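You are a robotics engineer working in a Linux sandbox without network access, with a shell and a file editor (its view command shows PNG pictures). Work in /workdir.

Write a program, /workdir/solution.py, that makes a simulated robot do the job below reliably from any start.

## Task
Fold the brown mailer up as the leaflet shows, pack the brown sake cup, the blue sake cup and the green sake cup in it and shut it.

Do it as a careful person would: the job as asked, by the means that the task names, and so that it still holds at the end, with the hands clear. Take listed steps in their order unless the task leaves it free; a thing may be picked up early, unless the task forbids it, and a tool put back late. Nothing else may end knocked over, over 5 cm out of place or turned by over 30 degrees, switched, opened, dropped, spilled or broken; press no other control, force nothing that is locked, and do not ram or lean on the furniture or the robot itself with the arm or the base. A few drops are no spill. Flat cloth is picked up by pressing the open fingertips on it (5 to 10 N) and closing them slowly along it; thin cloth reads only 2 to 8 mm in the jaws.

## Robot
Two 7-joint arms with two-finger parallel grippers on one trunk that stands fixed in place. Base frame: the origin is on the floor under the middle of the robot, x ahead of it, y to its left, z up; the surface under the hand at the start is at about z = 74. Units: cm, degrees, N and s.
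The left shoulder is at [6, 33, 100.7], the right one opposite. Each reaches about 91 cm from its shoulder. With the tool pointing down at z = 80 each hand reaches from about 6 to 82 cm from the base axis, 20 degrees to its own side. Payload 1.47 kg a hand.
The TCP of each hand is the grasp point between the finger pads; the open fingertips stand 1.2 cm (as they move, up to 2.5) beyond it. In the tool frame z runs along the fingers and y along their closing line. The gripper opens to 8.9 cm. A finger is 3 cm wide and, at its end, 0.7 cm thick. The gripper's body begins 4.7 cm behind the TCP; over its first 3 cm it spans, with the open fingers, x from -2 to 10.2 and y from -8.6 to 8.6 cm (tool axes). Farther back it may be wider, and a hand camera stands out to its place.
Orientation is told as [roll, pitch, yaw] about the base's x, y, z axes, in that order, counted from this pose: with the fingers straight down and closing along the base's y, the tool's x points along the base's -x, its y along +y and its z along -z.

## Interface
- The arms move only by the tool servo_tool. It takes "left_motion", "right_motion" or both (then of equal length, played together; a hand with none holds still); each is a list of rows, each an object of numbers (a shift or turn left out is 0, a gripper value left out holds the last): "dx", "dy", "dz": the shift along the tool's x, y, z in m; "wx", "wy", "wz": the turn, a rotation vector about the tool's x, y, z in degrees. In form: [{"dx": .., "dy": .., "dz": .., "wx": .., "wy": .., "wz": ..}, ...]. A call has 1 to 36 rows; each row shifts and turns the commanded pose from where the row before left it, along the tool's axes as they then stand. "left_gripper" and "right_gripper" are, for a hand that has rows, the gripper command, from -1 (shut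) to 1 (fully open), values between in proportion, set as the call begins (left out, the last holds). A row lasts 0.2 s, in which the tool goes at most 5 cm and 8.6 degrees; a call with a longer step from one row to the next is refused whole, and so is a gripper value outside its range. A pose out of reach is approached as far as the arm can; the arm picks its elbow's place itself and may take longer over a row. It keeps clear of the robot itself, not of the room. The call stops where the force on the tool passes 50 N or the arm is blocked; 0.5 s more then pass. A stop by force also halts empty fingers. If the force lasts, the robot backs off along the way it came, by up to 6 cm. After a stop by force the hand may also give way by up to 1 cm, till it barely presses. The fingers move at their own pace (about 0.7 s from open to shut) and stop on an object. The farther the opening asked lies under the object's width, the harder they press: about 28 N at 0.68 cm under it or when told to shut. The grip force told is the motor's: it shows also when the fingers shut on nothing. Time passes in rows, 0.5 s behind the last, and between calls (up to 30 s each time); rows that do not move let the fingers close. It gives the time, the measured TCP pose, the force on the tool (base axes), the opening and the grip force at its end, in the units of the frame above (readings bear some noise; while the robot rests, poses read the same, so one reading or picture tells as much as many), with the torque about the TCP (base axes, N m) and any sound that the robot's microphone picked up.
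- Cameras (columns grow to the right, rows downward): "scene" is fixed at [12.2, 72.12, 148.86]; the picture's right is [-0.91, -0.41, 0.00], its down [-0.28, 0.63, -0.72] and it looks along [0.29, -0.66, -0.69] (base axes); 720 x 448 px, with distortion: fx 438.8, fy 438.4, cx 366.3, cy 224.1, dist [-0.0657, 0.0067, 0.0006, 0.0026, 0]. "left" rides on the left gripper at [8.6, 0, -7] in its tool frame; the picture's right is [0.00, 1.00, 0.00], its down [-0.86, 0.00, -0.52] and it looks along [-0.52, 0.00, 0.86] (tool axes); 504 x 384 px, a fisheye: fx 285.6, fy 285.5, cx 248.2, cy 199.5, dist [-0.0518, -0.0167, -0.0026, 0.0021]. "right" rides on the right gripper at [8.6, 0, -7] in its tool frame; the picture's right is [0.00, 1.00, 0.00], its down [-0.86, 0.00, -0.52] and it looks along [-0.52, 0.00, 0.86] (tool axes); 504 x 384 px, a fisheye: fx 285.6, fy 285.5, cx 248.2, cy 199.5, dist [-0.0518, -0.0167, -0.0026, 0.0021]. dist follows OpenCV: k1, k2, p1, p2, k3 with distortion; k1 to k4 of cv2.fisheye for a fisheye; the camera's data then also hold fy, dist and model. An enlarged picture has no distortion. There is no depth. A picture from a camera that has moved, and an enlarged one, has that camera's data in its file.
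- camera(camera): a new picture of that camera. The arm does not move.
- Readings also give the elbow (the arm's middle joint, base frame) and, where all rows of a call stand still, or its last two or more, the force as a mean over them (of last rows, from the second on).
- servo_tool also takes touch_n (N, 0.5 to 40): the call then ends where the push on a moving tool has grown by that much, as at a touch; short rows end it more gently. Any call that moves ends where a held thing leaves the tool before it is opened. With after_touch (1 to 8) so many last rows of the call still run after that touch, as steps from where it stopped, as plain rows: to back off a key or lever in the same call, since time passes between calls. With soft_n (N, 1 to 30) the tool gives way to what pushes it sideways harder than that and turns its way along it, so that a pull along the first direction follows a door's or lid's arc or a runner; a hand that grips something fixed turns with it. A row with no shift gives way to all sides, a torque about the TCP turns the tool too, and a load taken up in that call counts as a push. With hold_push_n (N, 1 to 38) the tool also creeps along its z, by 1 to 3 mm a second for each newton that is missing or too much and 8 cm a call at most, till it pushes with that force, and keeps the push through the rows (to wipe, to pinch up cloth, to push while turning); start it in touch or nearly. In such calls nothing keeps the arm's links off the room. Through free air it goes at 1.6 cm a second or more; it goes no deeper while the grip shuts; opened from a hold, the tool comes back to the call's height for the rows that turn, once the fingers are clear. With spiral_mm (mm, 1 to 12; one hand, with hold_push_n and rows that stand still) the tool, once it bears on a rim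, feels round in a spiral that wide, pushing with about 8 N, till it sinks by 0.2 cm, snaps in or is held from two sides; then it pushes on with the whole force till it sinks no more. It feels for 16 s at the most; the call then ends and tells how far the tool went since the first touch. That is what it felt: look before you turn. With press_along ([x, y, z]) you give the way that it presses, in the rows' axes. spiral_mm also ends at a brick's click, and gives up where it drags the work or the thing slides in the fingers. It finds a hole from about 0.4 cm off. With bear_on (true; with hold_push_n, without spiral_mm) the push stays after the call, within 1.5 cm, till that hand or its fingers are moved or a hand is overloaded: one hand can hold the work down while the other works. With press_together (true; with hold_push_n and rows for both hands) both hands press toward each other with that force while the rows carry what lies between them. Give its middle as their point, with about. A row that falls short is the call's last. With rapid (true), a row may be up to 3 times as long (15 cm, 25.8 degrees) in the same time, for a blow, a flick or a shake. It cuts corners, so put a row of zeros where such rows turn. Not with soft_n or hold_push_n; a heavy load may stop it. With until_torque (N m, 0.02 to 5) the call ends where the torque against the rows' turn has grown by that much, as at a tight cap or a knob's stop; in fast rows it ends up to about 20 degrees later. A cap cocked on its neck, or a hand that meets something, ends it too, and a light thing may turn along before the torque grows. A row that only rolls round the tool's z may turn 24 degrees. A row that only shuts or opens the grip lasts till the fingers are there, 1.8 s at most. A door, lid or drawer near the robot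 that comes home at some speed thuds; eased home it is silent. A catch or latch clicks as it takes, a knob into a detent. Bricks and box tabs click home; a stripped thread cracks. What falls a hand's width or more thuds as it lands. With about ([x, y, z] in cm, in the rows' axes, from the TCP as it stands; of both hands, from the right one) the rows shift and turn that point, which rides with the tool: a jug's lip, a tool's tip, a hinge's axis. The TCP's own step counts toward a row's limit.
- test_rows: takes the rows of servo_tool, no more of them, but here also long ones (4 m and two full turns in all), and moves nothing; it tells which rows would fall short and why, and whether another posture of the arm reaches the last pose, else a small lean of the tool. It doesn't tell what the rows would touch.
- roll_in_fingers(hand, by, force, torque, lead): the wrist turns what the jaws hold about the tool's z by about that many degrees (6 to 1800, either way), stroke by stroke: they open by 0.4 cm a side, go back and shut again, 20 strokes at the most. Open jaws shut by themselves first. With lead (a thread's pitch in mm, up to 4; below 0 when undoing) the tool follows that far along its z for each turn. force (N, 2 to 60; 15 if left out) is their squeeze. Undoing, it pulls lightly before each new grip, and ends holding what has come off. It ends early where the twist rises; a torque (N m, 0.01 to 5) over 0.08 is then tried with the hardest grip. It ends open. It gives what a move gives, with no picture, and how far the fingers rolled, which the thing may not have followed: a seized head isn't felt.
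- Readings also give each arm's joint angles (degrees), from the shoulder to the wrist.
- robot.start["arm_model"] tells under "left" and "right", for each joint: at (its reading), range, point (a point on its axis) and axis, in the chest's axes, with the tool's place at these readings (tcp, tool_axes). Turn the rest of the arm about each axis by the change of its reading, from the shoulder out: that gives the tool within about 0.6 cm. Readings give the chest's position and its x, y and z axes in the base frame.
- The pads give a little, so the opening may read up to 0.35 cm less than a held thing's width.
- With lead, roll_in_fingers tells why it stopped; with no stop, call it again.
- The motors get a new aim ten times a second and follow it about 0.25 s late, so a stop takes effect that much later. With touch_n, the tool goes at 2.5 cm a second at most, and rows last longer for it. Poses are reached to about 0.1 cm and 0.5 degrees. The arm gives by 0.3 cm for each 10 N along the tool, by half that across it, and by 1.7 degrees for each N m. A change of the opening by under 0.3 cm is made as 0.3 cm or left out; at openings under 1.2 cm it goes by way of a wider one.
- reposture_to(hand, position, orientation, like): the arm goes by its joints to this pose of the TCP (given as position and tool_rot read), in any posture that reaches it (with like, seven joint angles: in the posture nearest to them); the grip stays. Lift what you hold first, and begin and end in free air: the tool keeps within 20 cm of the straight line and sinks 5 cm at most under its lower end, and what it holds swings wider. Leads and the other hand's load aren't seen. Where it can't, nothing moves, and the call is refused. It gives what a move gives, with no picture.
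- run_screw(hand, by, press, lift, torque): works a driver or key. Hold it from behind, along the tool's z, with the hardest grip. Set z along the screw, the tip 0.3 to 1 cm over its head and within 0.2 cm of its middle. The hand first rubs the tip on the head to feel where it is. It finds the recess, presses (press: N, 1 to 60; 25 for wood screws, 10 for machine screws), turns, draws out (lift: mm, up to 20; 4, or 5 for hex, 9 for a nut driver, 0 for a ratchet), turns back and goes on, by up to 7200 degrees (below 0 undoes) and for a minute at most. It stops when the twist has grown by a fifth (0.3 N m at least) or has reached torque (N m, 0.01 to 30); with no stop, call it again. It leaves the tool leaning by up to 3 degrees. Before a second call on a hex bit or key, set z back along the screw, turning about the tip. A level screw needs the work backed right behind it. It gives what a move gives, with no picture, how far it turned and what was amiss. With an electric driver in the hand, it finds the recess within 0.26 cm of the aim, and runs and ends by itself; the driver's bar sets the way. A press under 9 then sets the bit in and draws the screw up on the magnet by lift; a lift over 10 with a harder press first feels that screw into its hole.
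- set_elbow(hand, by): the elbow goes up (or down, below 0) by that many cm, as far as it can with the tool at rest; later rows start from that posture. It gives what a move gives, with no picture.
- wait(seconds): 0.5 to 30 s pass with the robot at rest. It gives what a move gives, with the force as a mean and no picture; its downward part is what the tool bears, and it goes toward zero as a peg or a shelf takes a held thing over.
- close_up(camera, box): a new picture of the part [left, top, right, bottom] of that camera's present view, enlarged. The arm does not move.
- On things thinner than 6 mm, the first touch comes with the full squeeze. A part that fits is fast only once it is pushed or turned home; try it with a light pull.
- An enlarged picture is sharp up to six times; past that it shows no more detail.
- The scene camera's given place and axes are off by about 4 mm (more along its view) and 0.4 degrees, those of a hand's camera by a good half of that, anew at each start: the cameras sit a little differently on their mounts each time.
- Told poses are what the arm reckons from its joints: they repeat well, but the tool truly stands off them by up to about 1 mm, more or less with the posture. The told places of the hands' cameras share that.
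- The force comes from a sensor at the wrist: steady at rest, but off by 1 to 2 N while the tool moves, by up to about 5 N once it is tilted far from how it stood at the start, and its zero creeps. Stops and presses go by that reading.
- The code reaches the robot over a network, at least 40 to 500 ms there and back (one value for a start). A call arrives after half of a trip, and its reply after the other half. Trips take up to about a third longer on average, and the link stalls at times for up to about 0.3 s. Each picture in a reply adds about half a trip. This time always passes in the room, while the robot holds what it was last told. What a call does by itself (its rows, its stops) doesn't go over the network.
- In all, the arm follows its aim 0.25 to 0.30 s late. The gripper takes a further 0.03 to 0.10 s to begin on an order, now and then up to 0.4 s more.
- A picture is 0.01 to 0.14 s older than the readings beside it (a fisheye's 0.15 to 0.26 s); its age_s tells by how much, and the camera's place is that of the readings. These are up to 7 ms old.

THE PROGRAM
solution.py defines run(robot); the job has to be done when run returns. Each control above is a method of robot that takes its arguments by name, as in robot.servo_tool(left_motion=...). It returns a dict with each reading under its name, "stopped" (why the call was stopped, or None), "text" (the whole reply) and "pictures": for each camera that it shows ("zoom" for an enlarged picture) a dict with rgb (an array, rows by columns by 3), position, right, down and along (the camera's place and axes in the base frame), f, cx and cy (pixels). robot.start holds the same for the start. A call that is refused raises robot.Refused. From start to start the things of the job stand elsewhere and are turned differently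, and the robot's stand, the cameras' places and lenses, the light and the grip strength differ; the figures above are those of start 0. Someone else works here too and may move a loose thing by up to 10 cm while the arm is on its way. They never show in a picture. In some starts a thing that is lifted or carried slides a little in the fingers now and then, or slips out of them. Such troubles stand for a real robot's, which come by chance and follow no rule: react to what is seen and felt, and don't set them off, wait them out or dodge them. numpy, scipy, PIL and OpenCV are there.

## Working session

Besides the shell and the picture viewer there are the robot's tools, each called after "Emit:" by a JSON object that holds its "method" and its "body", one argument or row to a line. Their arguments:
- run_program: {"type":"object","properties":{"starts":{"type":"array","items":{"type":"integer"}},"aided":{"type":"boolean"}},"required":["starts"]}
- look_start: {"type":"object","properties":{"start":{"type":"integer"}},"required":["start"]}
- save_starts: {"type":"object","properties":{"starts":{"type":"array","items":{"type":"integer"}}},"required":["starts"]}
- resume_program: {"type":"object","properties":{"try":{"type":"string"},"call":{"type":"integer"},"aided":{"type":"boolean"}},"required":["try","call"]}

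Start 0 reads:
time_s: 0.0
left_position: [44.95, 11.16, 104.81]
left_tool_rot: [0.0, 0.0, 0.1]
left_contact_force: [0.0, 0.0, 0.0]
left_ft_torque: [0.0, 0.0, 0.0]
left_opening: 8.88
left_finger_force: 0.0
left_joint angles: [32.2, -6.4, -2.7, 110.6, -0.3, 75.8, -150.3]
left_elbow: [7.8, 32.21, 130.42]
right_position: [40.27, -22.76, 107.06]
right_tool_rot: [0.0, 0.0, 0.1]
right_contact_force: [0.0, 0.0, 0.0]
right_ft_torque: [0.0, 0.0, 0.0]
right_opening: 8.88
right_finger_force: 0.0
right_joint angles: [77.0, -36.7, -43.7, 121.6, -24.5, 87.0, -139.2]
right_elbow: [6.3, -47.89, 126.51]
chest position: [-0.01, 0.02, 100.69]
chest axes: [[1.0, 0.0004, 0.0], [-0.0004, 1.0, 0.0], [0.0, 0.0, 1.0]]
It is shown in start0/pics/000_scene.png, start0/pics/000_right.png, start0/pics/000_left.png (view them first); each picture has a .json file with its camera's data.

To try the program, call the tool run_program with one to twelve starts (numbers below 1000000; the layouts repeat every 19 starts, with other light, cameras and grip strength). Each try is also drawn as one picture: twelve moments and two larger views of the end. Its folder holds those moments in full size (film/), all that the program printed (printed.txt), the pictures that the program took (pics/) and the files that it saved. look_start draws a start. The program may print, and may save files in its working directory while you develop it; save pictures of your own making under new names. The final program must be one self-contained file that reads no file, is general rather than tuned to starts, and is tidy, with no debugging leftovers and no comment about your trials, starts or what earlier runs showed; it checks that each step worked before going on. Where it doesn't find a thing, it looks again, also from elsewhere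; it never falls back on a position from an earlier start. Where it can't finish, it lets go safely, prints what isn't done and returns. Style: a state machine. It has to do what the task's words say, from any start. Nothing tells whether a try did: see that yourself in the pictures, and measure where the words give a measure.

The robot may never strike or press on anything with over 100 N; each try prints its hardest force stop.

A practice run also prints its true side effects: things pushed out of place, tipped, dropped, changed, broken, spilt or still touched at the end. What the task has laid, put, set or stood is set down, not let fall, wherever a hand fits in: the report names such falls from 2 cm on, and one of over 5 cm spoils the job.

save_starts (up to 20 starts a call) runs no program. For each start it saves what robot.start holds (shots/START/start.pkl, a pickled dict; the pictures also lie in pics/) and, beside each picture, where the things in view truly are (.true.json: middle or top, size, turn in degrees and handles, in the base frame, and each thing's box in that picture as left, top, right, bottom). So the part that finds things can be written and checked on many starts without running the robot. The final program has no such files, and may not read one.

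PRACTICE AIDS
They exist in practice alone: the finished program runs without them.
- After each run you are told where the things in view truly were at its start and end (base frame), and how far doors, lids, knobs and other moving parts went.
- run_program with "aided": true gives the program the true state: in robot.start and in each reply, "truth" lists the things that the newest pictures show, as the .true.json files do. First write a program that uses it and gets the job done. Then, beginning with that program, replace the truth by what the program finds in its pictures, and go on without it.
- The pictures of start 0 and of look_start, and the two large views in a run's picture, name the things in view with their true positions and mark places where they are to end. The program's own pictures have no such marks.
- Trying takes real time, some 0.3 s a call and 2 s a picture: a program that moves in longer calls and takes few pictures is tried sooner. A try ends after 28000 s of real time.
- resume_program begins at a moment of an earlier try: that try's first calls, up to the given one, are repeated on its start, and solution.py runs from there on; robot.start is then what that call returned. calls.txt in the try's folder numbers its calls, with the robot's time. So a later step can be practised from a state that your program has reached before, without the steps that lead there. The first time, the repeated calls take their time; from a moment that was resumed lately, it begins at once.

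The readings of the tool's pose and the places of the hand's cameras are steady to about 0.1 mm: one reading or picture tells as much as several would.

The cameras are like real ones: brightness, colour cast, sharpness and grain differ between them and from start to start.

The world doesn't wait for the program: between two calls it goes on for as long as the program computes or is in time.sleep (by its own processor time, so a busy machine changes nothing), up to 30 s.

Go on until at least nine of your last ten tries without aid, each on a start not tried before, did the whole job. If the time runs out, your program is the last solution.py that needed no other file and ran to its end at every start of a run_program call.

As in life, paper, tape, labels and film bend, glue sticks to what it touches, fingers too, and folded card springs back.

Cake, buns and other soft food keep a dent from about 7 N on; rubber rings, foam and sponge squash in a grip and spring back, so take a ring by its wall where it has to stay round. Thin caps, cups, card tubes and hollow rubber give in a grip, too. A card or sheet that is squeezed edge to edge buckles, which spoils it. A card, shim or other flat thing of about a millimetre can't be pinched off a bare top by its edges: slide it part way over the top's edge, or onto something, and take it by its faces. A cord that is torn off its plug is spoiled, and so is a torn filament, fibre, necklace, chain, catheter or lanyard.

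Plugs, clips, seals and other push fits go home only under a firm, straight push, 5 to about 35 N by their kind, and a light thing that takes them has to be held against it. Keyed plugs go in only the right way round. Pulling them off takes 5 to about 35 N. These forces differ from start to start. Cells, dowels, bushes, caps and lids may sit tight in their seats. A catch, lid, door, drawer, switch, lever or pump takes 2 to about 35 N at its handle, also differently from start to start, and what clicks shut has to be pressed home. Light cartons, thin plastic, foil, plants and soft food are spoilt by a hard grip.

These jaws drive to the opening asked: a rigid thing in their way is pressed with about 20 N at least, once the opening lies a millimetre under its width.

```bash
cd /workdir; ls -laR . | head -50; cat start0/pics/*.json; nproc; free -g; python3 -V; pip list 2>/dev/null
```

```text
.:
total 16
drwxr-xr-x  4 agent agent 4096 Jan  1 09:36 .
drwxr-xr-x 22 root  root  4096 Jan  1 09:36 ..
drwxr-xr-x  2 agent agent 4096 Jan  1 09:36 pics
drwxr-xr-x  3 agent agent 4096 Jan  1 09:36 start0

./pics:
total 8
drwxr-xr-x 2 agent agent 4096 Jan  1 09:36 .
drwxr-xr-x 4 agent agent 4096 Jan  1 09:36 ..

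./start0:
total 12
drwxr-xr-x 3 agent agent 4096 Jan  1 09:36 .
drwxr-xr-x 4 agent agent 4096 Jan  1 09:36 ..
drwxr-xr-x 2 agent agent 4096 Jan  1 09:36 pics

./start0/pics:
total 1028
drwxr-xr-x 2 agent agent   4096 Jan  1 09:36 .
drwxr-xr-x 3 agent agent   4096 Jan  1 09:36 ..
-rw-r--r-- 1 agent agent    270 Jan  1  1970 000_left.json
-rw-r--r-- 1 agent agent 274518 Jan  1  1970 000_left.png
-rw-r--r-- 1 agent agent    272 Jan  1  1970 000_right.json
-rw-r--r-- 1 agent agent 289930 Jan  1  1970 000_right.png
-rw-r--r-- 1 agent agent    274 Jan  1  1970 000_scene.json
-rw-r--r-- 1 agent agent 460762 Jan  1  1970 000_scene.png
{"position": [36.31, 11.21, 111.69], "right": [-0.0018, 1.0, 0.0012], "down": [0.8557, 0.0009, 0.5174], "along": [0.5174, 0.002, -0.8557], "f": 285.6, "cx": 248.2, "cy": 199.5, "fy": 285.5, "dist": [-0.0518, -0.0167, -0.0026, 0.0021], "model": "fisheye", "age_s": 0.226}{"position": [31.69, -22.71, 113.97], "right": [-0.0016, 1.0, -0.0004], "down": [0.8555, 0.0016, 0.5178], "along": [0.5178, 0.0005, -0.8555], "f": 285.6, "cx": 248.2, "cy": 199.5, "fy": 285.5, "dist": [-0.0518, -0.0167, -0.0026, 0.0021], "model": "fisheye", "age_s": 0.21}{"position": [12.2, 72.12, 148.86], "right": [-0.9135, -0.4069, 0.0], "down": [-0.2806, 0.6299, -0.7242], "along": [0.2947, -0.6615, -0.6896], "f": 438.8, "cx": 366.3, "cy": 224.1, "fy": 438.4, "dist": [-0.0657, 0.0067, 0.0006, 0.0026, 0], "model": "radial", "age_s": 0.065}2
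               total        used        free      shared  buff/cache   available
Mem:               3           0           3           0           0           3
Swap:              0           0           0
Python 3.13.15
```

View /workdir/start0/pics/000_scene.png

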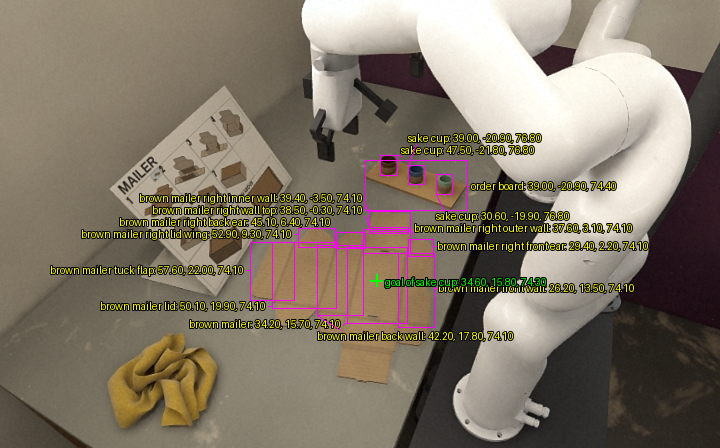

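View /workdir/start0/pics/000_right.png

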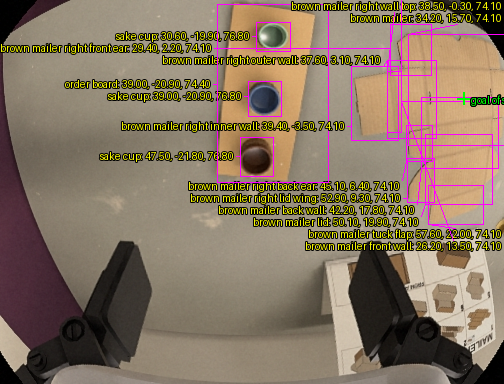

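View /workdir/start0/pics/000_left.png

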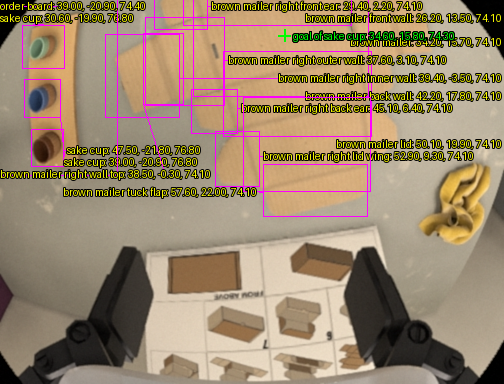

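Emit:
{"method": "save_starts", "body": {
  "starts": [0,1,2,3,4,5,6,7,8,9,10,11,12,13,14,15,16,17,18]
}}

```text
shots/0: start.pkl, pics/000_scene.true.json, pics/000_right.true.json, pics/000_left.true.json
shots/1: start.pkl, pics/000_scene.true.json, pics/000_right.true.json, pics/000_left.true.json
shots/2: start.pkl, pics/000_scene.true.json, pics/000_right.true.json, pics/000_left.true.json
shots/3: start.pkl, pics/000_scene.true.json, pics/000_right.true.json, pics/000_left.true.json
shots/4: start.pkl, pics/000_scene.true.json, pics/000_right.true.json, pics/000_left.true.json
shots/5: start.pkl, pics/000_scene.true.json, pics/000_right.true.json, pics/000_left.true.json
shots/6: start.pkl, pics/000_scene.true.json, pics/000_right.true.json, pics/000_left.true.json
shots/7: start.pkl, pics/000_scene.true.json, pics/000_right.true.json, pics/000_left.true.json
shots/8: start.pkl, pics/000_scene.true.json, pics/000_right.true.json, pics/000_left.true.json
shots/9: start.pkl, pics/000_scene.true.json, pics/000_right.true.json, pics/000_left.true.json
shots/10: start.pkl, pics/000_scene.true.json, pics/000_right.true.json, pics/000_left.true.json
shots/11: start.pkl, pics/000_scene.true.json, pics/000_right.true.json, pics/000_left.true.json
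shots/12: start.pkl, pics/000_scene.true.json, pics/000_right.true.json, pics/000_left.true.json
shots/13: start.pkl, pics/000_scene.true.json, pics/000_right.true.json, pics/000_left.true.json
shots/14: start.pkl, pics/000_scene.true.json, pics/000_right.true.json, pics/000_left.true.json
shots/15: start.pkl, pics/000_scene.true.json, pics/000_right.true.json, pics/000_left.true.json
shots/16: start.pkl, pics/000_scene.true.json, pics/000_right.true.json, pics/000_left.true.json
shots/17: start.pkl, pics/000_scene.true.json, pics/000_right.true.json, pics/000_left.true.json
shots/18: start.pkl, pics/000_scene.true.json, pics/000_right.true.json, pics/000_left.true.json
```

```bash
cd /workdir; ls -R shots | head -40; cat shots/0/pics/*scene*.true.json
```

```text
shots:
0
1
10
11
12
13
14
15
16
17
18
2
3
4
5
6
7
8
9

shots/0:
pics
start.pkl

shots/0/pics:
000_left.json
000_left.png
000_left.true.json
000_right.json
000_right.png
000_right.true.json
000_scene.json
000_scene.png
000_scene.true.json

shots/1:
pics
start.pkl

{"time_s": 0.0, "things": [{"name": "brown mailer", "centre": [34.2, 15.7, 74.1], "size": [19.6, 10.3, 0.3], "yaw": -75.0, "tilt": 0, "foot_top_z": [74.0, 74.3], "box": [347, 247, 407, 323]}, {"name": "sake cup", "centre": [47.5, -21.8, 76.8], "size": [4.4, 4.4, 3.8], "yaw": -96.0, "tilt": 0, "foot_top_z": [74.9, 78.7], "box": [380, 155, 397, 175]}, {"name": "brown mailer inside", "top": [34.6, 15.8, 74.3], "size": [15.2, 7.6], "yaw": -75.0}, {"name": "sake cup", "centre": [39.0, -20.9, 76.8], "size": [4.0, 4.0, 3.8], "yaw": -96.0, "tilt": 0, "foot_top_z": [74.9, 78.7], "box": [408, 165, 424, 184]}, {"name": "sake cup", "centre": [30.6, -19.9, 76.8], "size": [3.6, 3.6, 3.8], "yaw": -96.0, "tilt": 0, "foot_top_z": [74.9, 78.7], "box": [436, 174, 452,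 194]}, {"name": "brown mailer right back ear", "centre": [45.1, 6.4, 74.1], "handles": [[45.2, 4.7, 74.1]], "moves": "turns", "axis": [-0.97, -0.26, 0.0], "pivot": [44.8, 8.7, 74.1], "now": 0.0, "shut_open": [90.0, 0.0], "box": [337, 232, 365, 248]}, {"name": "brown mailer back wall", "centre": [42.2, 17.8, 74.1], "moves": "turns", "axis": [0.26, -0.97, 0.0], "pivot": [39.2, 17.0, 74.1], "now": -0.0, "shut_open": [90.0, 0.0], "box": [317, 245, 363, 315]}, {"name": "brown mailer right lid wing", "centre": [52.9, 9.3, 74.1], "handles": [[54.5, 7.4, 74.1]], "moves": "turns", "axis": [-0.97, -0.26, 0.0], "pivot": [52.2, 11.5, 74.1], "now": 0.0, "shut_open": [90.0, 0.0], "box": [298, 228, 335, 247]}, {"name": "brown mailer lid", "centre": [50.1, 19.9, 74.1], "moves": "turns", "axis": [0.26, -0.97, 0.0], "pivot": [45.2, 18.6, 74.1], "now": -0.0, "shut_open": [90.0, 0.0], "box": [272, 242, 336, 308]}, {"name": "brown mailer right outer wall", "centre": [37.6, 3.1, 74.1], "moves": "turns", "axis": [-0.97, -0.26, 0.0], "pivot": [36.8, 6.2, 74.1], "now": -0.0, "shut_open": [90.0, 0.0], "box": [363, 229, 410, 253]}, {"name": "order board", "centre": [39.0, -20.9, 74.4], "size": [11.0, 26.0, 0.9], "yaw": -96.0, "tilt": 0, "foot_top_z": [74.0, 74.9], "box": [365, 160, 467, 210]}, {"name": "brown mailer right wall top", "centre": [38.5, -0.3, 74.1], "moves": "turns", "axis": [-0.97, -0.26, 0.0], "pivot": [38.4, 0.1, 74.1], "now": -0.0, "shut_open": [90.0, 0.0], "box": [369, 227, 408, 233]}, {"name": "brown mailer right inner wall", "centre": [39.4, -3.5, 74.1], "handles": [[40.0, -5.8, 74.1]], "moves": "turns", "axis": [-0.97, -0.26, 0.0], "pivot": [38.6, -0.6, 74.1], "now": -0.0, "shut_open": [90.0, 0.0], "box": [369, 211, 410, 231]}, {"name": "brown mailer tuck flap", "centre": [57.6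, 22.0, 74.1], "handles": [[59.5, 22.5, 74.1]], "moves": "turns", "axis": [0.26, -0.97, 0.0], "pivot": [54.9, 21.2, 74.1], "now": -0.0, "shut_open": [90.0, 0.0], "box": [250, 242, 294, 300]}, {"name": "brown mailer right front ear", "centre": [29.4, 2.2, 74.1], "handles": [[30.2, 0.7, 74.1]], "moves": "turns", "axis": [-0.97, -0.26, 0.0], "pivot": [28.6, 4.3, 74.1], "now": -0.0, "shut_open": [90.0, 0.0], "box": [408, 239, 433, 256]}, {"name": "brown mailer front wall", "centre": [26.2, 13.5, 74.1], "moves": "turns", "axis": [-0.26, 0.97, 0.0], "pivot": [29.2, 14.3, 74.1], "now": 0.0, "shut_open": [90.0, 0.0], "box": [398, 253, 434, 327]}]}
```

```bash
cd /workdir; cat > montage.py <<'EOF'
import sys, numpy as np, cv2
from PIL import Image
def mont(files, out, cols=3, scale=1.0):
    ims=[np.array(Image.open(f).convert('RGB')) for f in files]
    h=max(i.shape[0] for i in ims); w=max(i.shape[1] for i in ims)
    rows=(len(ims)+cols-1)//cols
    M=np.zeros((rows*h,cols*w,3),np.uint8)
    for k,i in enumerate(ims):
        r,c=divmod(k,cols); M[r*h:r*h+i.shape[0],c*w:c*w+i.shape[1]]=i
        cv2.putText(M,files[k][-34:],(c*w+3,r*h+14),0,0.45,(255,255,0),1)
    if scale!=1: M=cv2.resize(M,None,fx=scale,fy=scale,interpolation=cv2.INTER_AREA)
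    Image.fromarray(M).save(out)
if __name__=='__main__':
    mont(sys.argv[4:],sys.argv[1],int(sys.argv[2]),float(sys.argv[3]))
EOF
mkdir -p tmp
python3 montage.py tmp/m1.png 3 0.9 $(for i in 0 1 2 3 4 5 6 7 8; do echo shots/$i/pics/000_scene.png; done)
python3 montage.py tmp/m2.png 3 0.9 $(for i in 9 10 11 12 13 14 15 16 17 18; do echo shots/$i/pics/000_scene.png; done)
python3 - <<'EOF'
import json,pickle
for i in range(19):
    T={}
    for c in ['scene','left','right']:
        for t in json.load(open(f'shots/{i}/pics/000_{c}.true.json'))['things']:
            T[(t['name'],tuple(t.get('centre',t.get('top'))))]=t
    s=pickle.load(open(f'shots/{i}/start.pkl','rb'))
    print('---',i, s['left_position'], s['right_position'], s['chest position'] if 'chest position' in s else '')
    for (n,c),t in T.items():
        if 'moves' in t: continue
        print('  ',n,c,t.get('size'),t.get('yaw'))
print(s.keys())
print(s['arm_model'])
print(s['text'])
EOF
```

```text
--- 0 [44.95, 11.16, 104.81] [40.27, -22.76, 107.06] [-0.01, 0.02, 100.69]
   brown mailer (34.2, 15.7, 74.1) [19.6, 10.3, 0.3] -75.0
   sake cup (47.5, -21.8, 76.8) [4.4, 4.4, 3.8] -96.0
   brown mailer inside (34.6, 15.8, 74.3) [15.2, 7.6] -75.0
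   sake cup (39.0, -20.9, 76.8) [4.0, 4.0, 3.8] -96.0
   sake cup (30.6, -19.9, 76.8) [3.6, 3.6, 3.8] -96.0
   order board (39.0, -20.9, 74.4) [11.0, 26.0, 0.9] -96.0
--- 1 [45.39, 22.22, 106.19] [42.52, -18.42, 102.92] [-0.01, -0.01, 100.69]
   brown mailer (35.0, 20.1, 74.1) [19.6, 10.3, 0.3] -78.0
   sake cup (46.4, -19.7, 76.8) [4.4, 4.4, 3.8] -91.0
   brown mailer inside (35.4, 20.2, 74.3) [15.2, 7.6] -78.0
   sake cup (37.9, -19.5, 76.8) [4.0, 4.0, 3.8] -91.0
   sake cup (29.4, -19.4, 76.8) [3.6, 3.6, 3.8] -91.0
   order board (37.9, -19.5, 74.4) [11.0, 26.0, 0.9] -91.0
--- 2 [45.48, 22.51, 104.33] [41.28, -20.97, 102.27] [0.01, -0.02, 100.7]
   brown mailer (37.4, 18.8, 74.1) [19.6, 10.3, 0.3] -91.0
   sake cup (47.8, -20.5, 76.8) [4.4, 4.4, 3.8] -82.0
   brown mailer inside (37.8, 18.8, 74.3) [15.2, 7.6] -91.0
   sake cup (39.4, -21.7, 76.8) [4.0, 4.0, 3.8] -82.0
   sake cup (30.9, -22.8, 76.8) [3.6, 3.6, 3.8] -82.0
   order board (39.4, -21.7, 74.4) [11.0, 26.0, 0.9] -82.0
--- 3 [43.43, 15.98, 100.02] [42.58, -18.1, 101.1] [0.0, 0.01, 100.71]
   brown mailer (36.3, 18.4, 74.1) [19.6, 10.3, 0.3] -118.0
   sake cup (44.1, -20.6, 76.8) [4.4, 4.4, 3.8] -86.0
   brown mailer inside (36.6, 18.2, 74.3) [15.2, 7.6] -118.0
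   sake cup (35.6, -21.2, 76.8) [4.0, 4.0, 3.8] -86.0
   sake cup (27.1, -21.8, 76.8) [3.6, 3.6, 3.8] -86.0
   order board (35.6, -21.2, 74.4) [11.0, 26.0, 0.9] -86.0
--- 4 [43.52, 15.62, 99.68] [40.58, -22.21, 104.96] [-0.01, 0.0, 100.69]
   brown mailer (33.2, 16.2, 74.1) [19.6, 10.3, 0.3] -99.0
   sake cup (46.5, -21.8, 76.8) [4.4, 4.4, 3.8] -92.0
   brown mailer inside (33.6, 16.1, 74.3) [15.2, 7.6] -99.0
   sake cup (38.0, -21.5, 76.8) [4.0, 4.0, 3.8] -92.0
   sake cup (29.5, -21.3, 76.8) [3.6, 3.6, 3.8] -92.0
   order board (38.0, -21.5, 74.4) [11.0, 26.0, 0.9] -92.0
--- 5 [43.7, 15.13, 103.63] [47.28, -19.54, 97.26] [-0.0, -0.03, 100.68]
   brown mailer (32.7, 15.8, 74.1) [19.6, 10.3, 0.3] -109.0
   sake cup (49.9, -20.2, 76.8) [4.4, 4.4, 3.8] -90.0
   brown mailer inside (33.1, 15.7, 74.3) [15.2, 7.6] -109.0
   sake cup (41.4, -20.2, 76.8) [4.0, 4.0, 3.8] -90.0
   sake cup (32.9, -20.2, 76.8) [3.6, 3.6, 3.8] -90.0
   order board (41.4, -20.2, 74.4) [11.0, 26.0, 0.9] -90.0
--- 6 [42.69, 17.98, 100.89] [38.47, -25.75, 108.27] [-0.01, 0.01, 100.7]
   brown mailer (33.4, 14.9, 74.1) [19.6, 10.3, 0.3] -93.0
   sake cup (46.6, -21.0, 76.8) [4.4, 4.4, 3.8] -85.0
   brown mailer inside (33.8, 14.9, 74.3) [15.2, 7.6] -93.0
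   sake cup (38.1, -21.8, 76.8) [4.0, 4.0, 3.8] -85.0
   sake cup (29.6, -22.6, 76.8) [3.6, 3.6, 3.8] -85.0
--- 7 [41.62, 20.26, 102.92] [46.14, -20.78, 98.46] [0.0, 0.0, 100.7]
   brown mailer (35.8, 18.7, 74.1) [19.6, 10.3, 0.3] -114.0
   sake cup (44.8, -20.2, 76.8) [4.4, 4.4, 3.8] -90.0
   brown mailer inside (36.2, 18.5, 74.3) [15.2, 7.6] -114.0
   sake cup (36.3, -20.2, 76.8) [4.0, 4.0, 3.8] -90.0
   sake cup (27.8, -20.2, 76.8) [3.6, 3.6, 3.8] -90.0
   order board (36.3, -20.2, 74.4) [11.0, 26.0, 0.9] -90.0
--- 8 [43.01, 17.06, 106.59] [42.58, -18.02, 105.78] [0.0, 0.01, 100.7]
   brown mailer (39.8, 15.3, 74.1) [19.6, 10.3, 0.3] -75.0
   sake cup (45.9, -20.6, 76.8) [4.4, 4.4, 3.8] -86.0
   brown mailer inside (40.2, 15.4, 74.3) [15.2, 7.6] -75.0
   sake cup (37.4, -21.3, 76.8) [4.0, 4.0, 3.8] -86.0
   sake cup (28.9, -21.9, 76.8) [3.6, 3.6, 3.8] -86.0
   order board (37.4, -21.3, 74.4) [11.0, 26.0, 0.9] -86.0
--- 9 [43.76, 15.04, 100.5] [41.83, -19.83, 101.41] [0.0, 0.0, 100.7]
   brown mailer (35.7, 16.9, 74.1) [19.6, 10.3, 0.3] -109.0
   sake cup (44.0, -20.8, 76.8) [4.4, 4.4, 3.8] -95.0
   brown mailer inside (36.1, 16.8, 74.3) [15.2, 7.6] -109.0
   sake cup (35.5, -20.1, 76.8) [4.0, 4.0, 3.8] -95.0
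   sake cup (27.1, -19.4, 76.8) [3.6, 3.6, 3.8] -95.0
   order board (35.5, -20.1, 74.4) [11.0, 26.0, 0.9] -95.0
--- 10 [44.01, 14.49, 105.34] [42.73, -17.69, 102.13] [0.01, 0.0, 100.68]
   brown mailer (32.0, 15.6, 74.1) [19.6, 10.3, 0.3] -79.0
   sake cup (48.1, -20.5, 76.8) [4.4, 4.4, 3.8] -90.0
   brown mailer inside (32.4, 15.7, 74.3) [15.2, 7.6] -79.0
   sake cup (39.6, -20.5, 76.8) [4.0, 4.0, 3.8] -90.0
   sake cup (31.1, -20.6, 76.8) [3.6, 3.6, 3.8] -90.0
   order board (39.6, -20.5, 74.4) [11.0, 26.0, 0.9] -90.0
--- 11 [44.51, 12.84, 104.21] [53.84, -32.43, 97.36] [0.01, 0.02, 100.67]
   brown mailer (36.8, 14.9, 74.1) [19.6, 10.3, 0.3] -99.0
   sake cup (45.9, -21.1, 76.8) [4.4, 4.4, 3.8] -87.0
   brown mailer inside (37.2, 14.8, 74.3) [15.2, 7.6] -99.0
   sake cup (37.4, -21.6, 76.8) [4.0, 4.0, 3.8] -87.0
   sake cup (29.0, -22.1, 76.8) [3.6, 3.6, 3.8] -87.0
   order board (37.4, -21.6, 74.4) [11.0, 26.0, 0.9] -87.0
--- 12 [44.1, 14.05, 102.73] [43.3, -16.33, 107.19] [0.01, 0.0, 100.7]
   brown mailer (34.0, 19.1, 74.1) [19.6, 10.3, 0.3] -83.0
   sake cup (44.9, -20.4, 76.8) [4.4, 4.4, 3.8] -83.0
   brown mailer inside (34.4, 19.1, 74.3) [15.2, 7.6] -83.0
   sake cup (36.5, -21.4, 76.8) [4.0, 4.0, 3.8] -83.0
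   sake cup (28.1, -22.4, 76.8) [3.6, 3.6, 3.8] -83.0
   order board (36.5, -21.4, 74.4) [11.0, 26.0, 0.9] -83.0
--- 13 [37.14, 12.23, 107.71] [45.09, -25.83, 102.67] [0.01, -0.01, 100.68]
   brown mailer (33.5, 17.3, 74.1) [19.6, 10.3, 0.3] -111.0
   sake cup (47.5, -21.7, 76.8) [4.4, 4.4, 3.8] -92.0
   brown mailer inside (33.9, 17.2, 74.3) [15.2, 7.6] -111.0
   sake cup (39.0, -21.4, 76.8) [4.0, 4.0, 3.8] -92.0
   sake cup (30.6, -21.1, 76.8) [3.6, 3.6, 3.8] -92.0
   order board (39.0, -21.4, 74.4) [11.0, 26.0, 0.9] -92.0
--- 14 [48.88, 21.65, 98.65] [46.85, -17.41, 98.34] [-0.0, -0.0, 100.69]
   brown mailer (30.3, 17.7, 74.1) [19.6, 10.3, 0.3] -101.0
   sake cup (46.7, -20.0, 76.8) [4.4, 4.4, 3.8] -87.0
   brown mailer inside (30.7, 17.6, 74.3) [15.2, 7.6] -101.0
   sake cup (38.2, -20.4, 76.8) [4.0, 4.0, 3.8] -87.0
   sake cup (29.7, -20.8, 76.8) [3.6, 3.6, 3.8] -87.0
   order board (38.2, -20.4, 74.4) [11.0, 26.0, 0.9] -87.0
--- 15 [63.63, 18.36, 97.68] [40.92, -21.5, 103.05] [0.0, 0.0, 100.71]
   brown mailer (40.1, 16.0, 74.1) [19.6, 10.3, 0.3] -79.0
   sake cup (43.9, -21.7, 76.8) [4.4, 4.4, 3.8] -97.0
   brown mailer inside (40.4, 16.1, 74.3) [15.2, 7.6] -79.0
   sake cup (35.5, -20.6, 76.8) [4.0, 4.0, 3.8] -97.0
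   sake cup (27.1, -19.6, 76.8) [3.6, 3.6, 3.8] -97.0
   mailer leaflet (78.4, 12.5, 87.3) [42.0, 19.3, 26.5] -86.0
   order board (35.5, -20.6, 74.4) [11.0, 26.0, 0.9] -97.0
--- 16 [37.79, 10.31, 106.31] [48.0, -25.34, 100.84] [0.01, -0.01, 100.71]
   brown mailer (39.1, 15.5, 74.1) [19.6, 10.3, 0.3] -121.0
   sake cup (49.3, -20.5, 76.8) [4.4, 4.4, 3.8] -91.0
   brown mailer inside (39.4, 15.3, 74.3) [15.2, 7.6] -121.0
   sake cup (40.8, -20.4, 76.8) [4.0, 4.0, 3.8] -91.0
   sake cup (32.3, -20.3, 76.8) [3.6, 3.6, 3.8] -91.0
   order board (40.8, -20.4, 74.4) [11.0, 26.0, 0.9] -91.0
--- 17 [41.9, 19.6, 103.8] [41.5, -20.38, 107.37] [0.0, -0.0, 100.71]
   brown mailer (36.1, 17.2, 74.1) [19.6, 10.3, 0.3] -76.0
   sake cup (46.6, -20.6, 76.8) [4.4, 4.4, 3.8] -87.0
   brown mailer inside (36.4, 17.3, 74.3) [15.2, 7.6] -76.0
   sake cup (38.1, -21.1, 76.8) [4.0, 4.0, 3.8] -87.0
   sake cup (29.6, -21.6, 76.8) [3.6, 3.6, 3.8] -87.0
   order board (38.1, -21.1, 74.4) [11.0, 26.0, 0.9] -87.0
--- 18 [42.6, 18.04, 101.84] [42.05, -19.46, 107.42] [0.01, 0.0, 100.71]
   brown mailer (36.2, 19.7, 74.1) [19.6, 10.3, 0.3] -70.0
   sake cup (46.1, -22.8, 76.8) [4.4, 4.4, 3.8] -99.0
   brown mailer inside (36.6, 19.8, 74.3) [15.2, 7.6] -70.0
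   sake cup (37.7, -21.5, 76.8) [4.0, 4.0, 3.8] -99.0
   sake cup (29.3, -20.2, 76.8) [3.6, 3.6, 3.8] -99.0
dict_keys(['stopped', 'text', 'time_s', 'left_position', 'left_tool_rot', 'left_contact_force', 'left_ft_torque', 'left_opening', 'left_finger_force', 'left_joint angles', 'left_elbow', 'right_position', 'right_tool_rot', 'right_contact_force', 'right_ft_torque', 'right_opening', 'right_finger_force', 'right_joint angles', 'right_elbow', 'chest position', 'chest axes', 'pictures', 'arm_model'])
{'left': {'at': [38.9, -16.46, -14.8, 124.78, -4.39, 71.25, -153.9], 'range': [[-175.0, 175.0], [-116.0, 118.0], [-175.0, 175.0], [-3.0, 181.0], [-175.0, 175.0], [-95.0, 178.0], [-175.0, 175.0]], 'point': [[6.0, 33.0, 0.0], [6.0, 33.0, 0.0], [-0.46, 38.21, 28.1], [4.17, 36.2, 29.54], [35.78, 21.38, 25.83], [35.78, 21.38, 25.83], [42.61, 18.04, 16.12]], 'axis': [[0.0, 0.0, -1.0], [0.6279, 0.7783, 0.0], [0.2206, -0.1779, -0.959], [0.4164, 0.9063, -0.0724], [-0.8503, 0.4164, 0.322], [0.4398, 0.8981, 0.0001], [0.0005, -0.0003, 1.0]], 'slides': [False, False, False, False, False, False, False], 'tcp': [42.6, 18.04, 1.14], 'tool_axes': [[-1.0, -0.0001, 0.0005], [-0.0001, 1.0, 0.0003], [-0.0005, 0.0003, -1.0]]}, 'right': {'at': [81.32, -29.92, -46.76, 116.91, -21.3, 84.91, -139.36], 'range': [[-175.0, 175.0], [-116.0, 118.0], [-175.0, 175.0], [-3.0, 181.0], [-175.0, 175.0], [-95.0, 178.0], [-175.0, 175.0]], 'point': [[6.0, -33.0, 0.0], [6.0, -33.0, 0.0], [3.79, -47.45, 25.39], [8.05, -44.94, 27.19], [36.26, -24.47, 31.38], [36.26, -24.47, 31.38], [42.03, -19.5, 21.69]], 'axis': [[0.0, 0.0, 1.0], [-0.9885, 0.1509, 0.0], [-0.0753, -0.4931, 0.8667], [-0.5819, 0.7276, 0.3634], [0.7562, 0.6485, -0.0876], [-0.6509, 0.7592, 0.0016], [-0.0001, 0.0019, -1.0]], 'slides': [False, False, False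, False, False, False, False], 'tcp': [42.03, -19.47, 6.71], 'tool_axes': [[-1.0, 0.0005, 0.0001], [0.0005, 1.0, 0.0019], [-0.0001, 0.0019, -1.0]]}}
time_s: 0.0
left_position: [42.6, 18.04, 101.84]
left_tool_rot: [0.0, 0.0, 0.0]
left_contact_force: [0.0, 0.0, 0.0]
left_ft_torque: [0.0, 0.0, 0.0]
left_opening: 8.88
left_finger_force: 0.1
left_joint angles: [38.9, -16.5, -14.8, 124.8, -4.4, 71.3, -153.9]
left_elbow: [4.2, 36.19, 130.17]
right_position: [42.05, -19.46, 107.42]
right_tool_rot: [0.1, 0.0, 0.0]
right_contact_force: [0.0, 0.0, 0.0]
right_ft_torque: [0.0, 0.0, 0.0]
right_opening: 8.88
right_finger_force: 0.1
right_joint angles: [81.3, -29.9, -46.8, 116.9, -21.3, 84.9, -139.4]
right_elbow: [8.12, -44.9, 127.91]
chest position: [0.01, 0.0, 100.71]
chest axes: [[1.0, 0.0004, 0.0], [-0.0004, 1.0, 0.0], [0.0, 0.0, 1.0]]
```

View /workdir/tmp/m1.png

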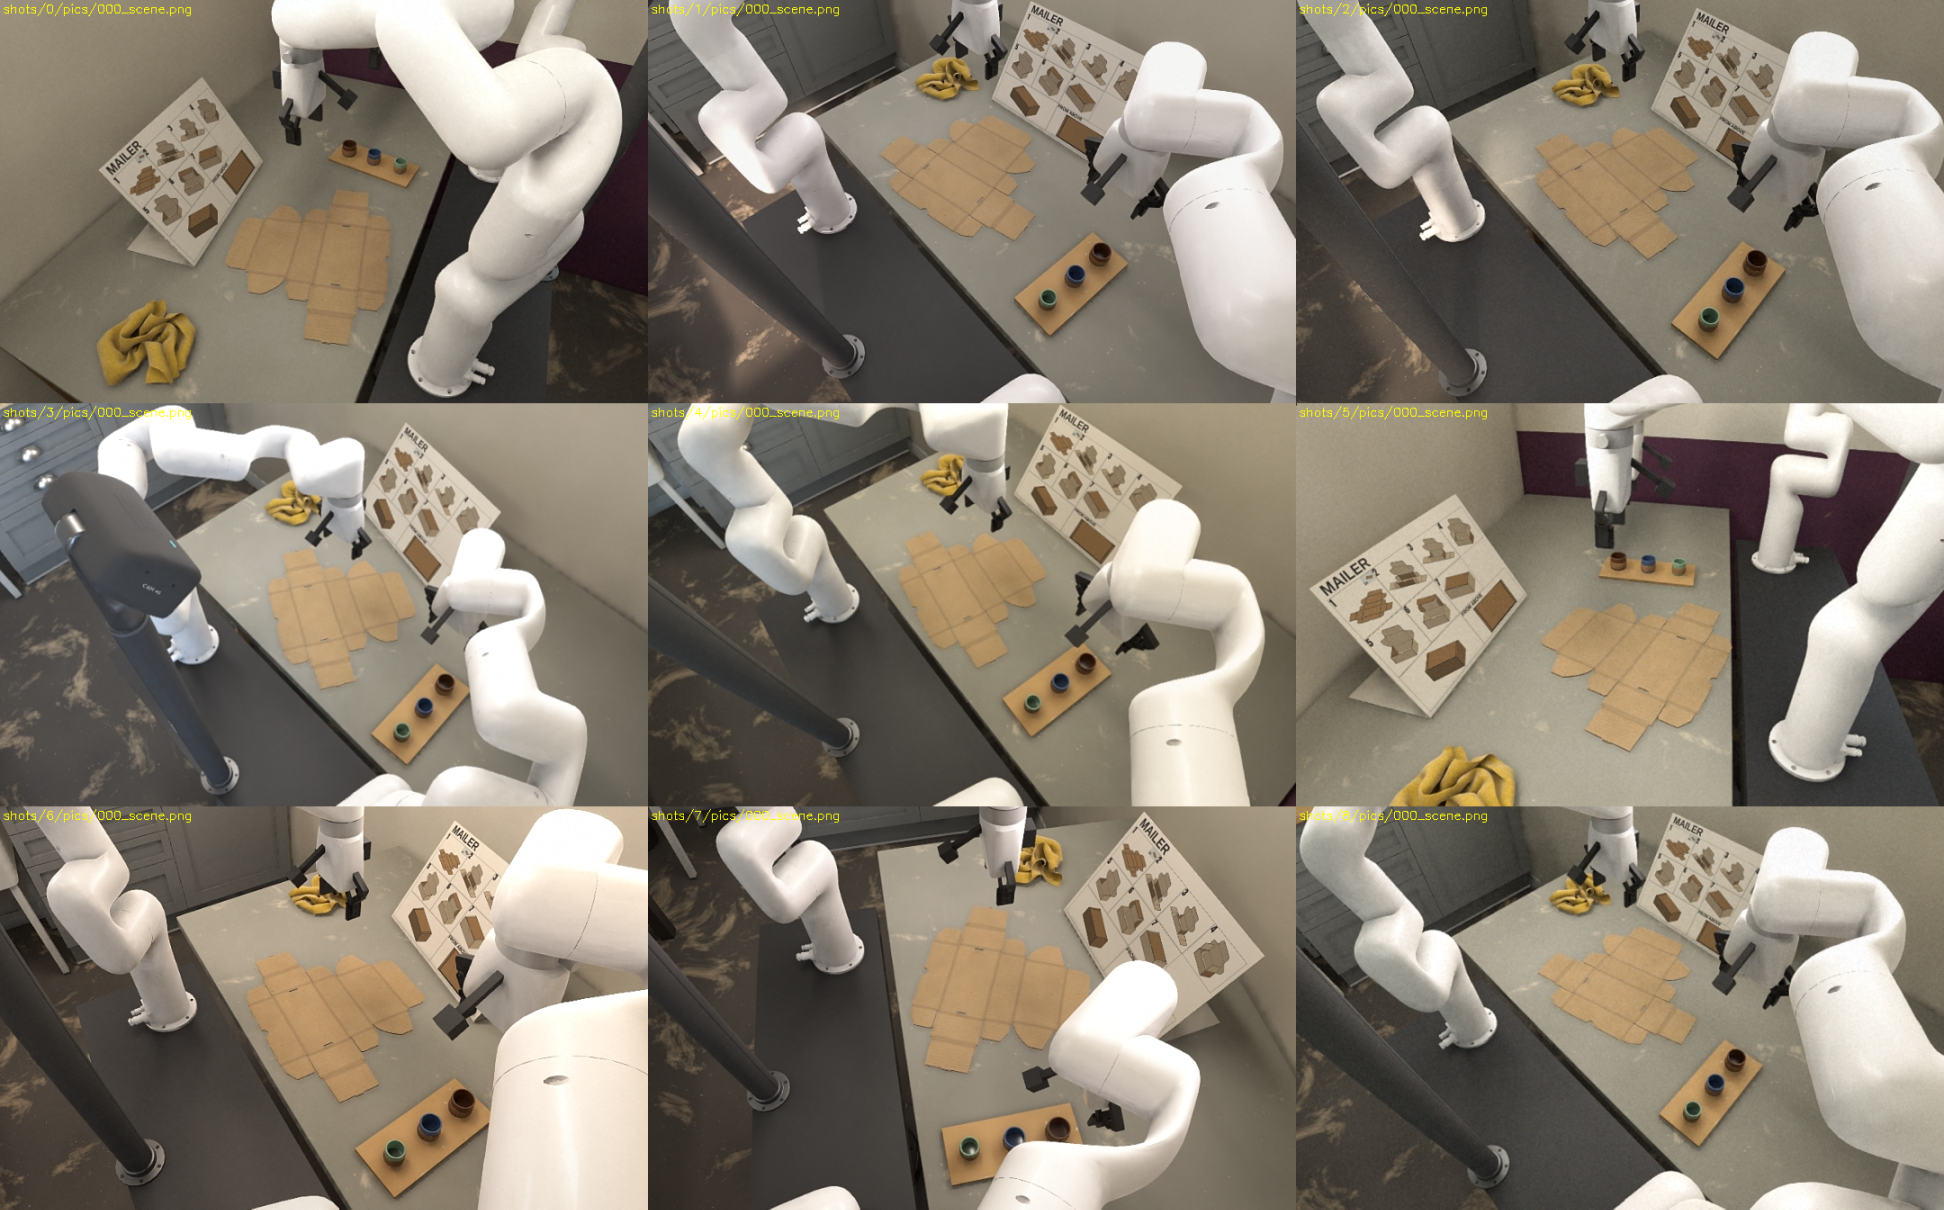

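View /workdir/tmp/m2.png

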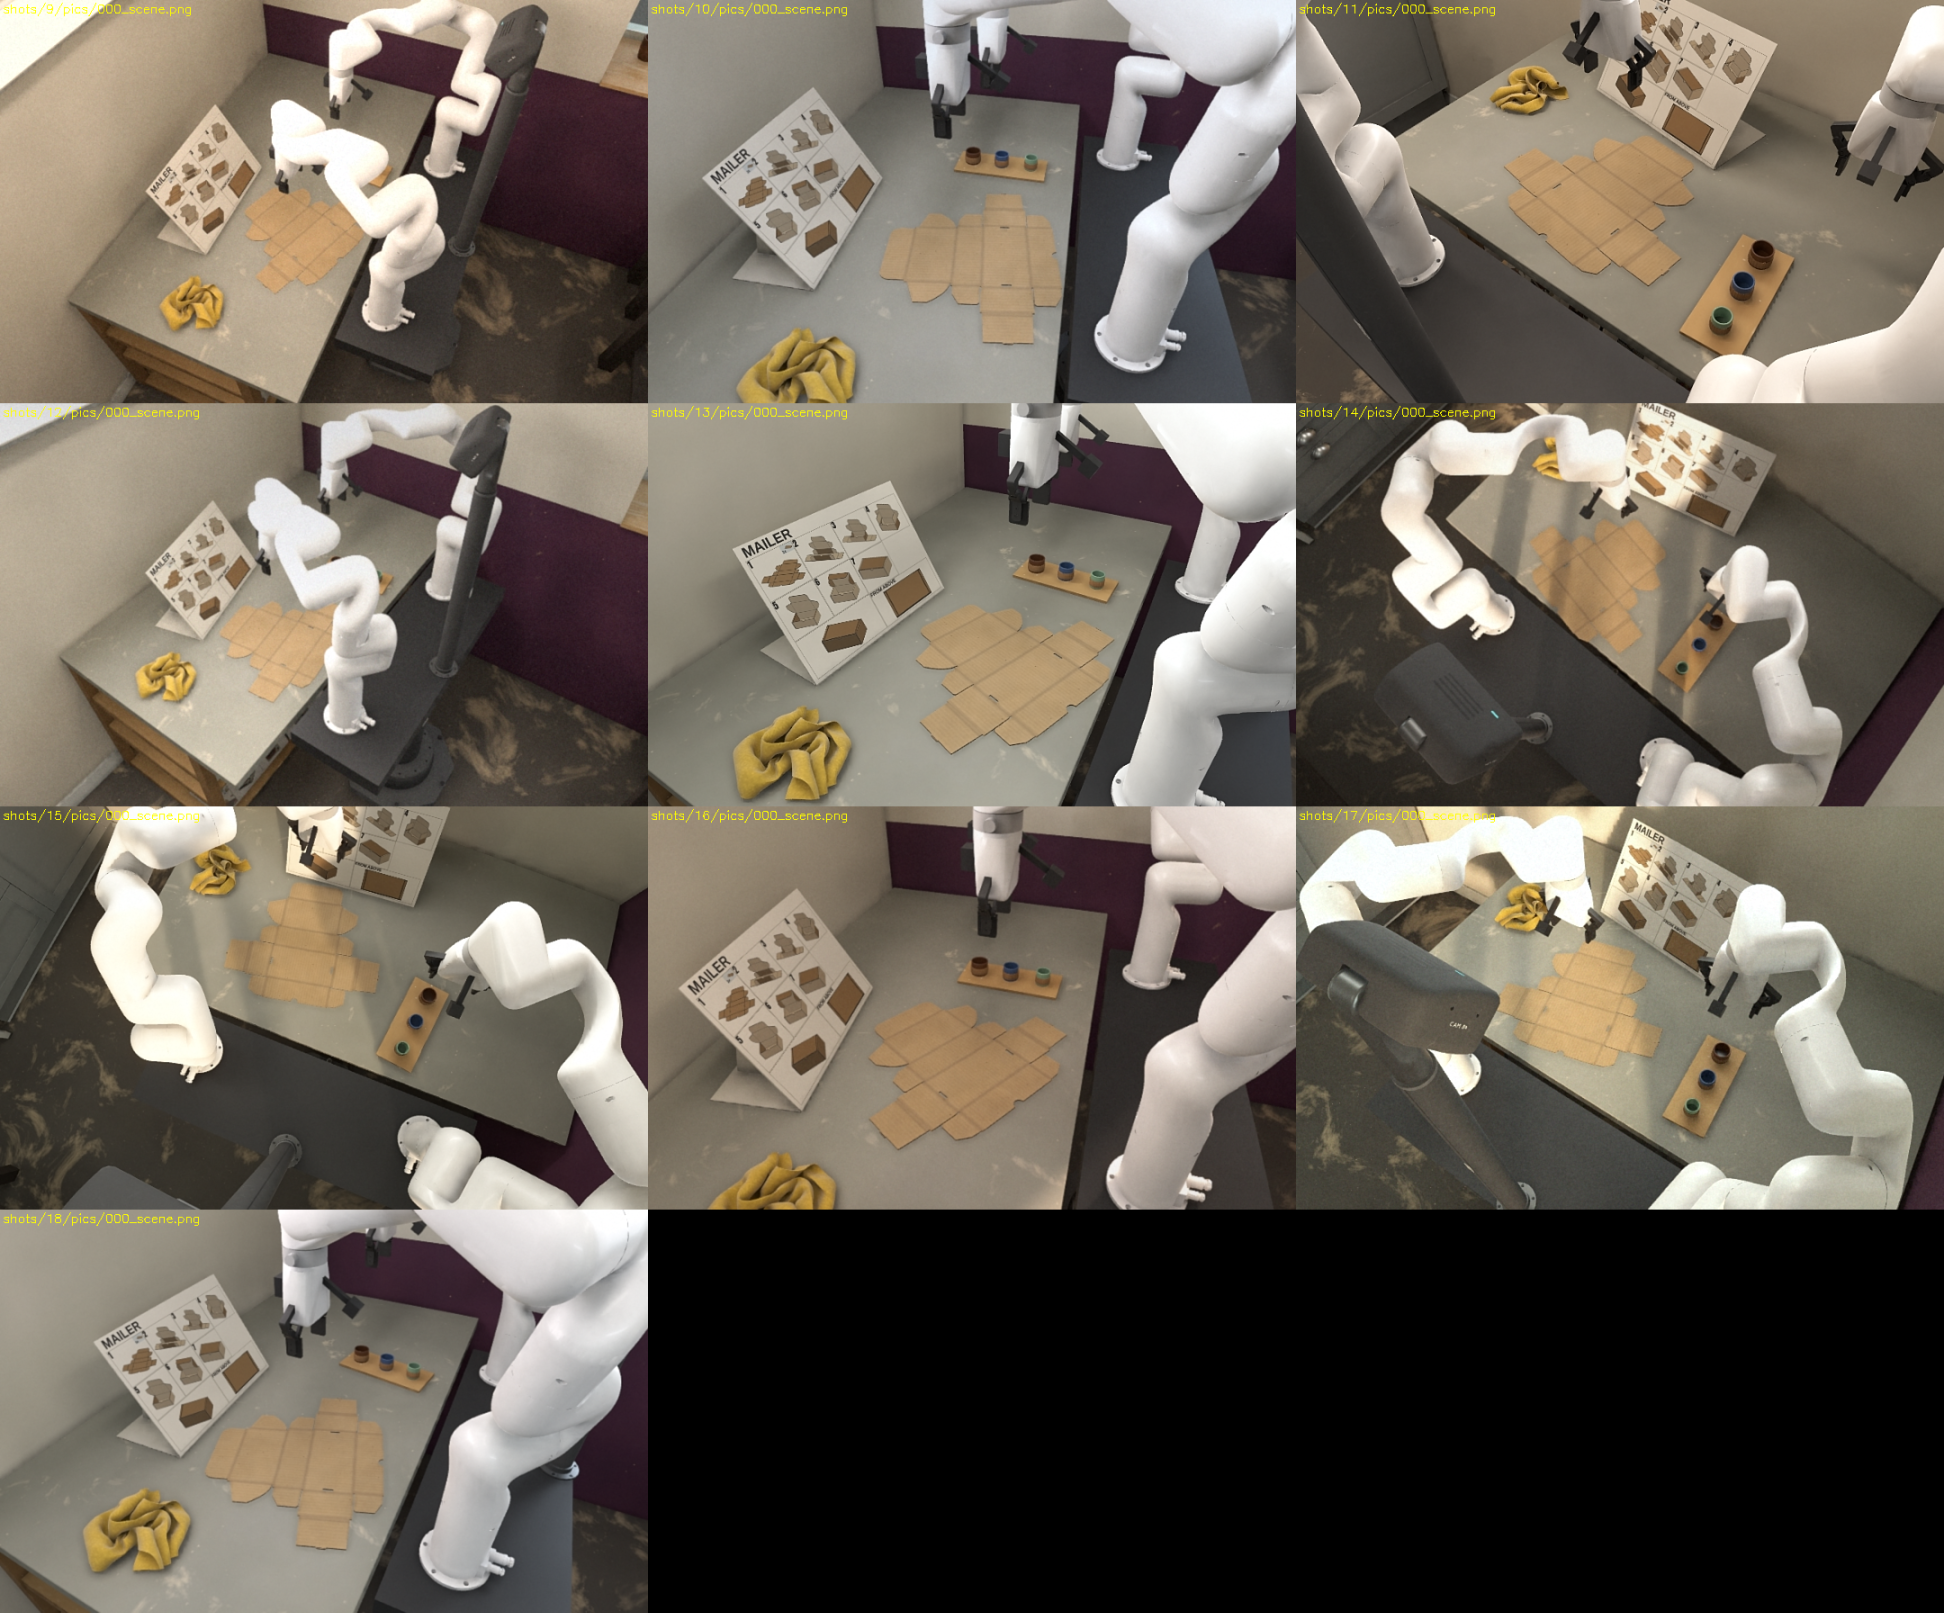

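```bash
cd /workdir; cat > solution.py <<'EOF'
import numpy as np
def run(robot):
    print(robot.start['truth'] if 'truth' in robot.start else None)
    r=robot.close_up(camera='scene', box=[10,100,270,350])
    print(r['text'])
    r=robot.close_up(camera='scene', box=[10,120,170,240])
    r=robot.close_up(camera='scene', box=[100,100,260,220])
    r=robot.close_up(camera='scene', box=[50,210,210,330])
    r=robot.close_up(camera='scene', box=[260,210,500,390])
    r=robot.close_up(camera='left', box=[100,0,400,230])
    r=robot.close_up(camera='left', box=[130,230,400,384])
    r=robot.servo_tool(left_motion=[{'dz':-0.03}]*3)
    print(r['text'])
    print({k:v for k,v in r.items() if k not in('pictures','text')})
    print(r['pictures'].keys())
EOF
```

```text
(no output)
```

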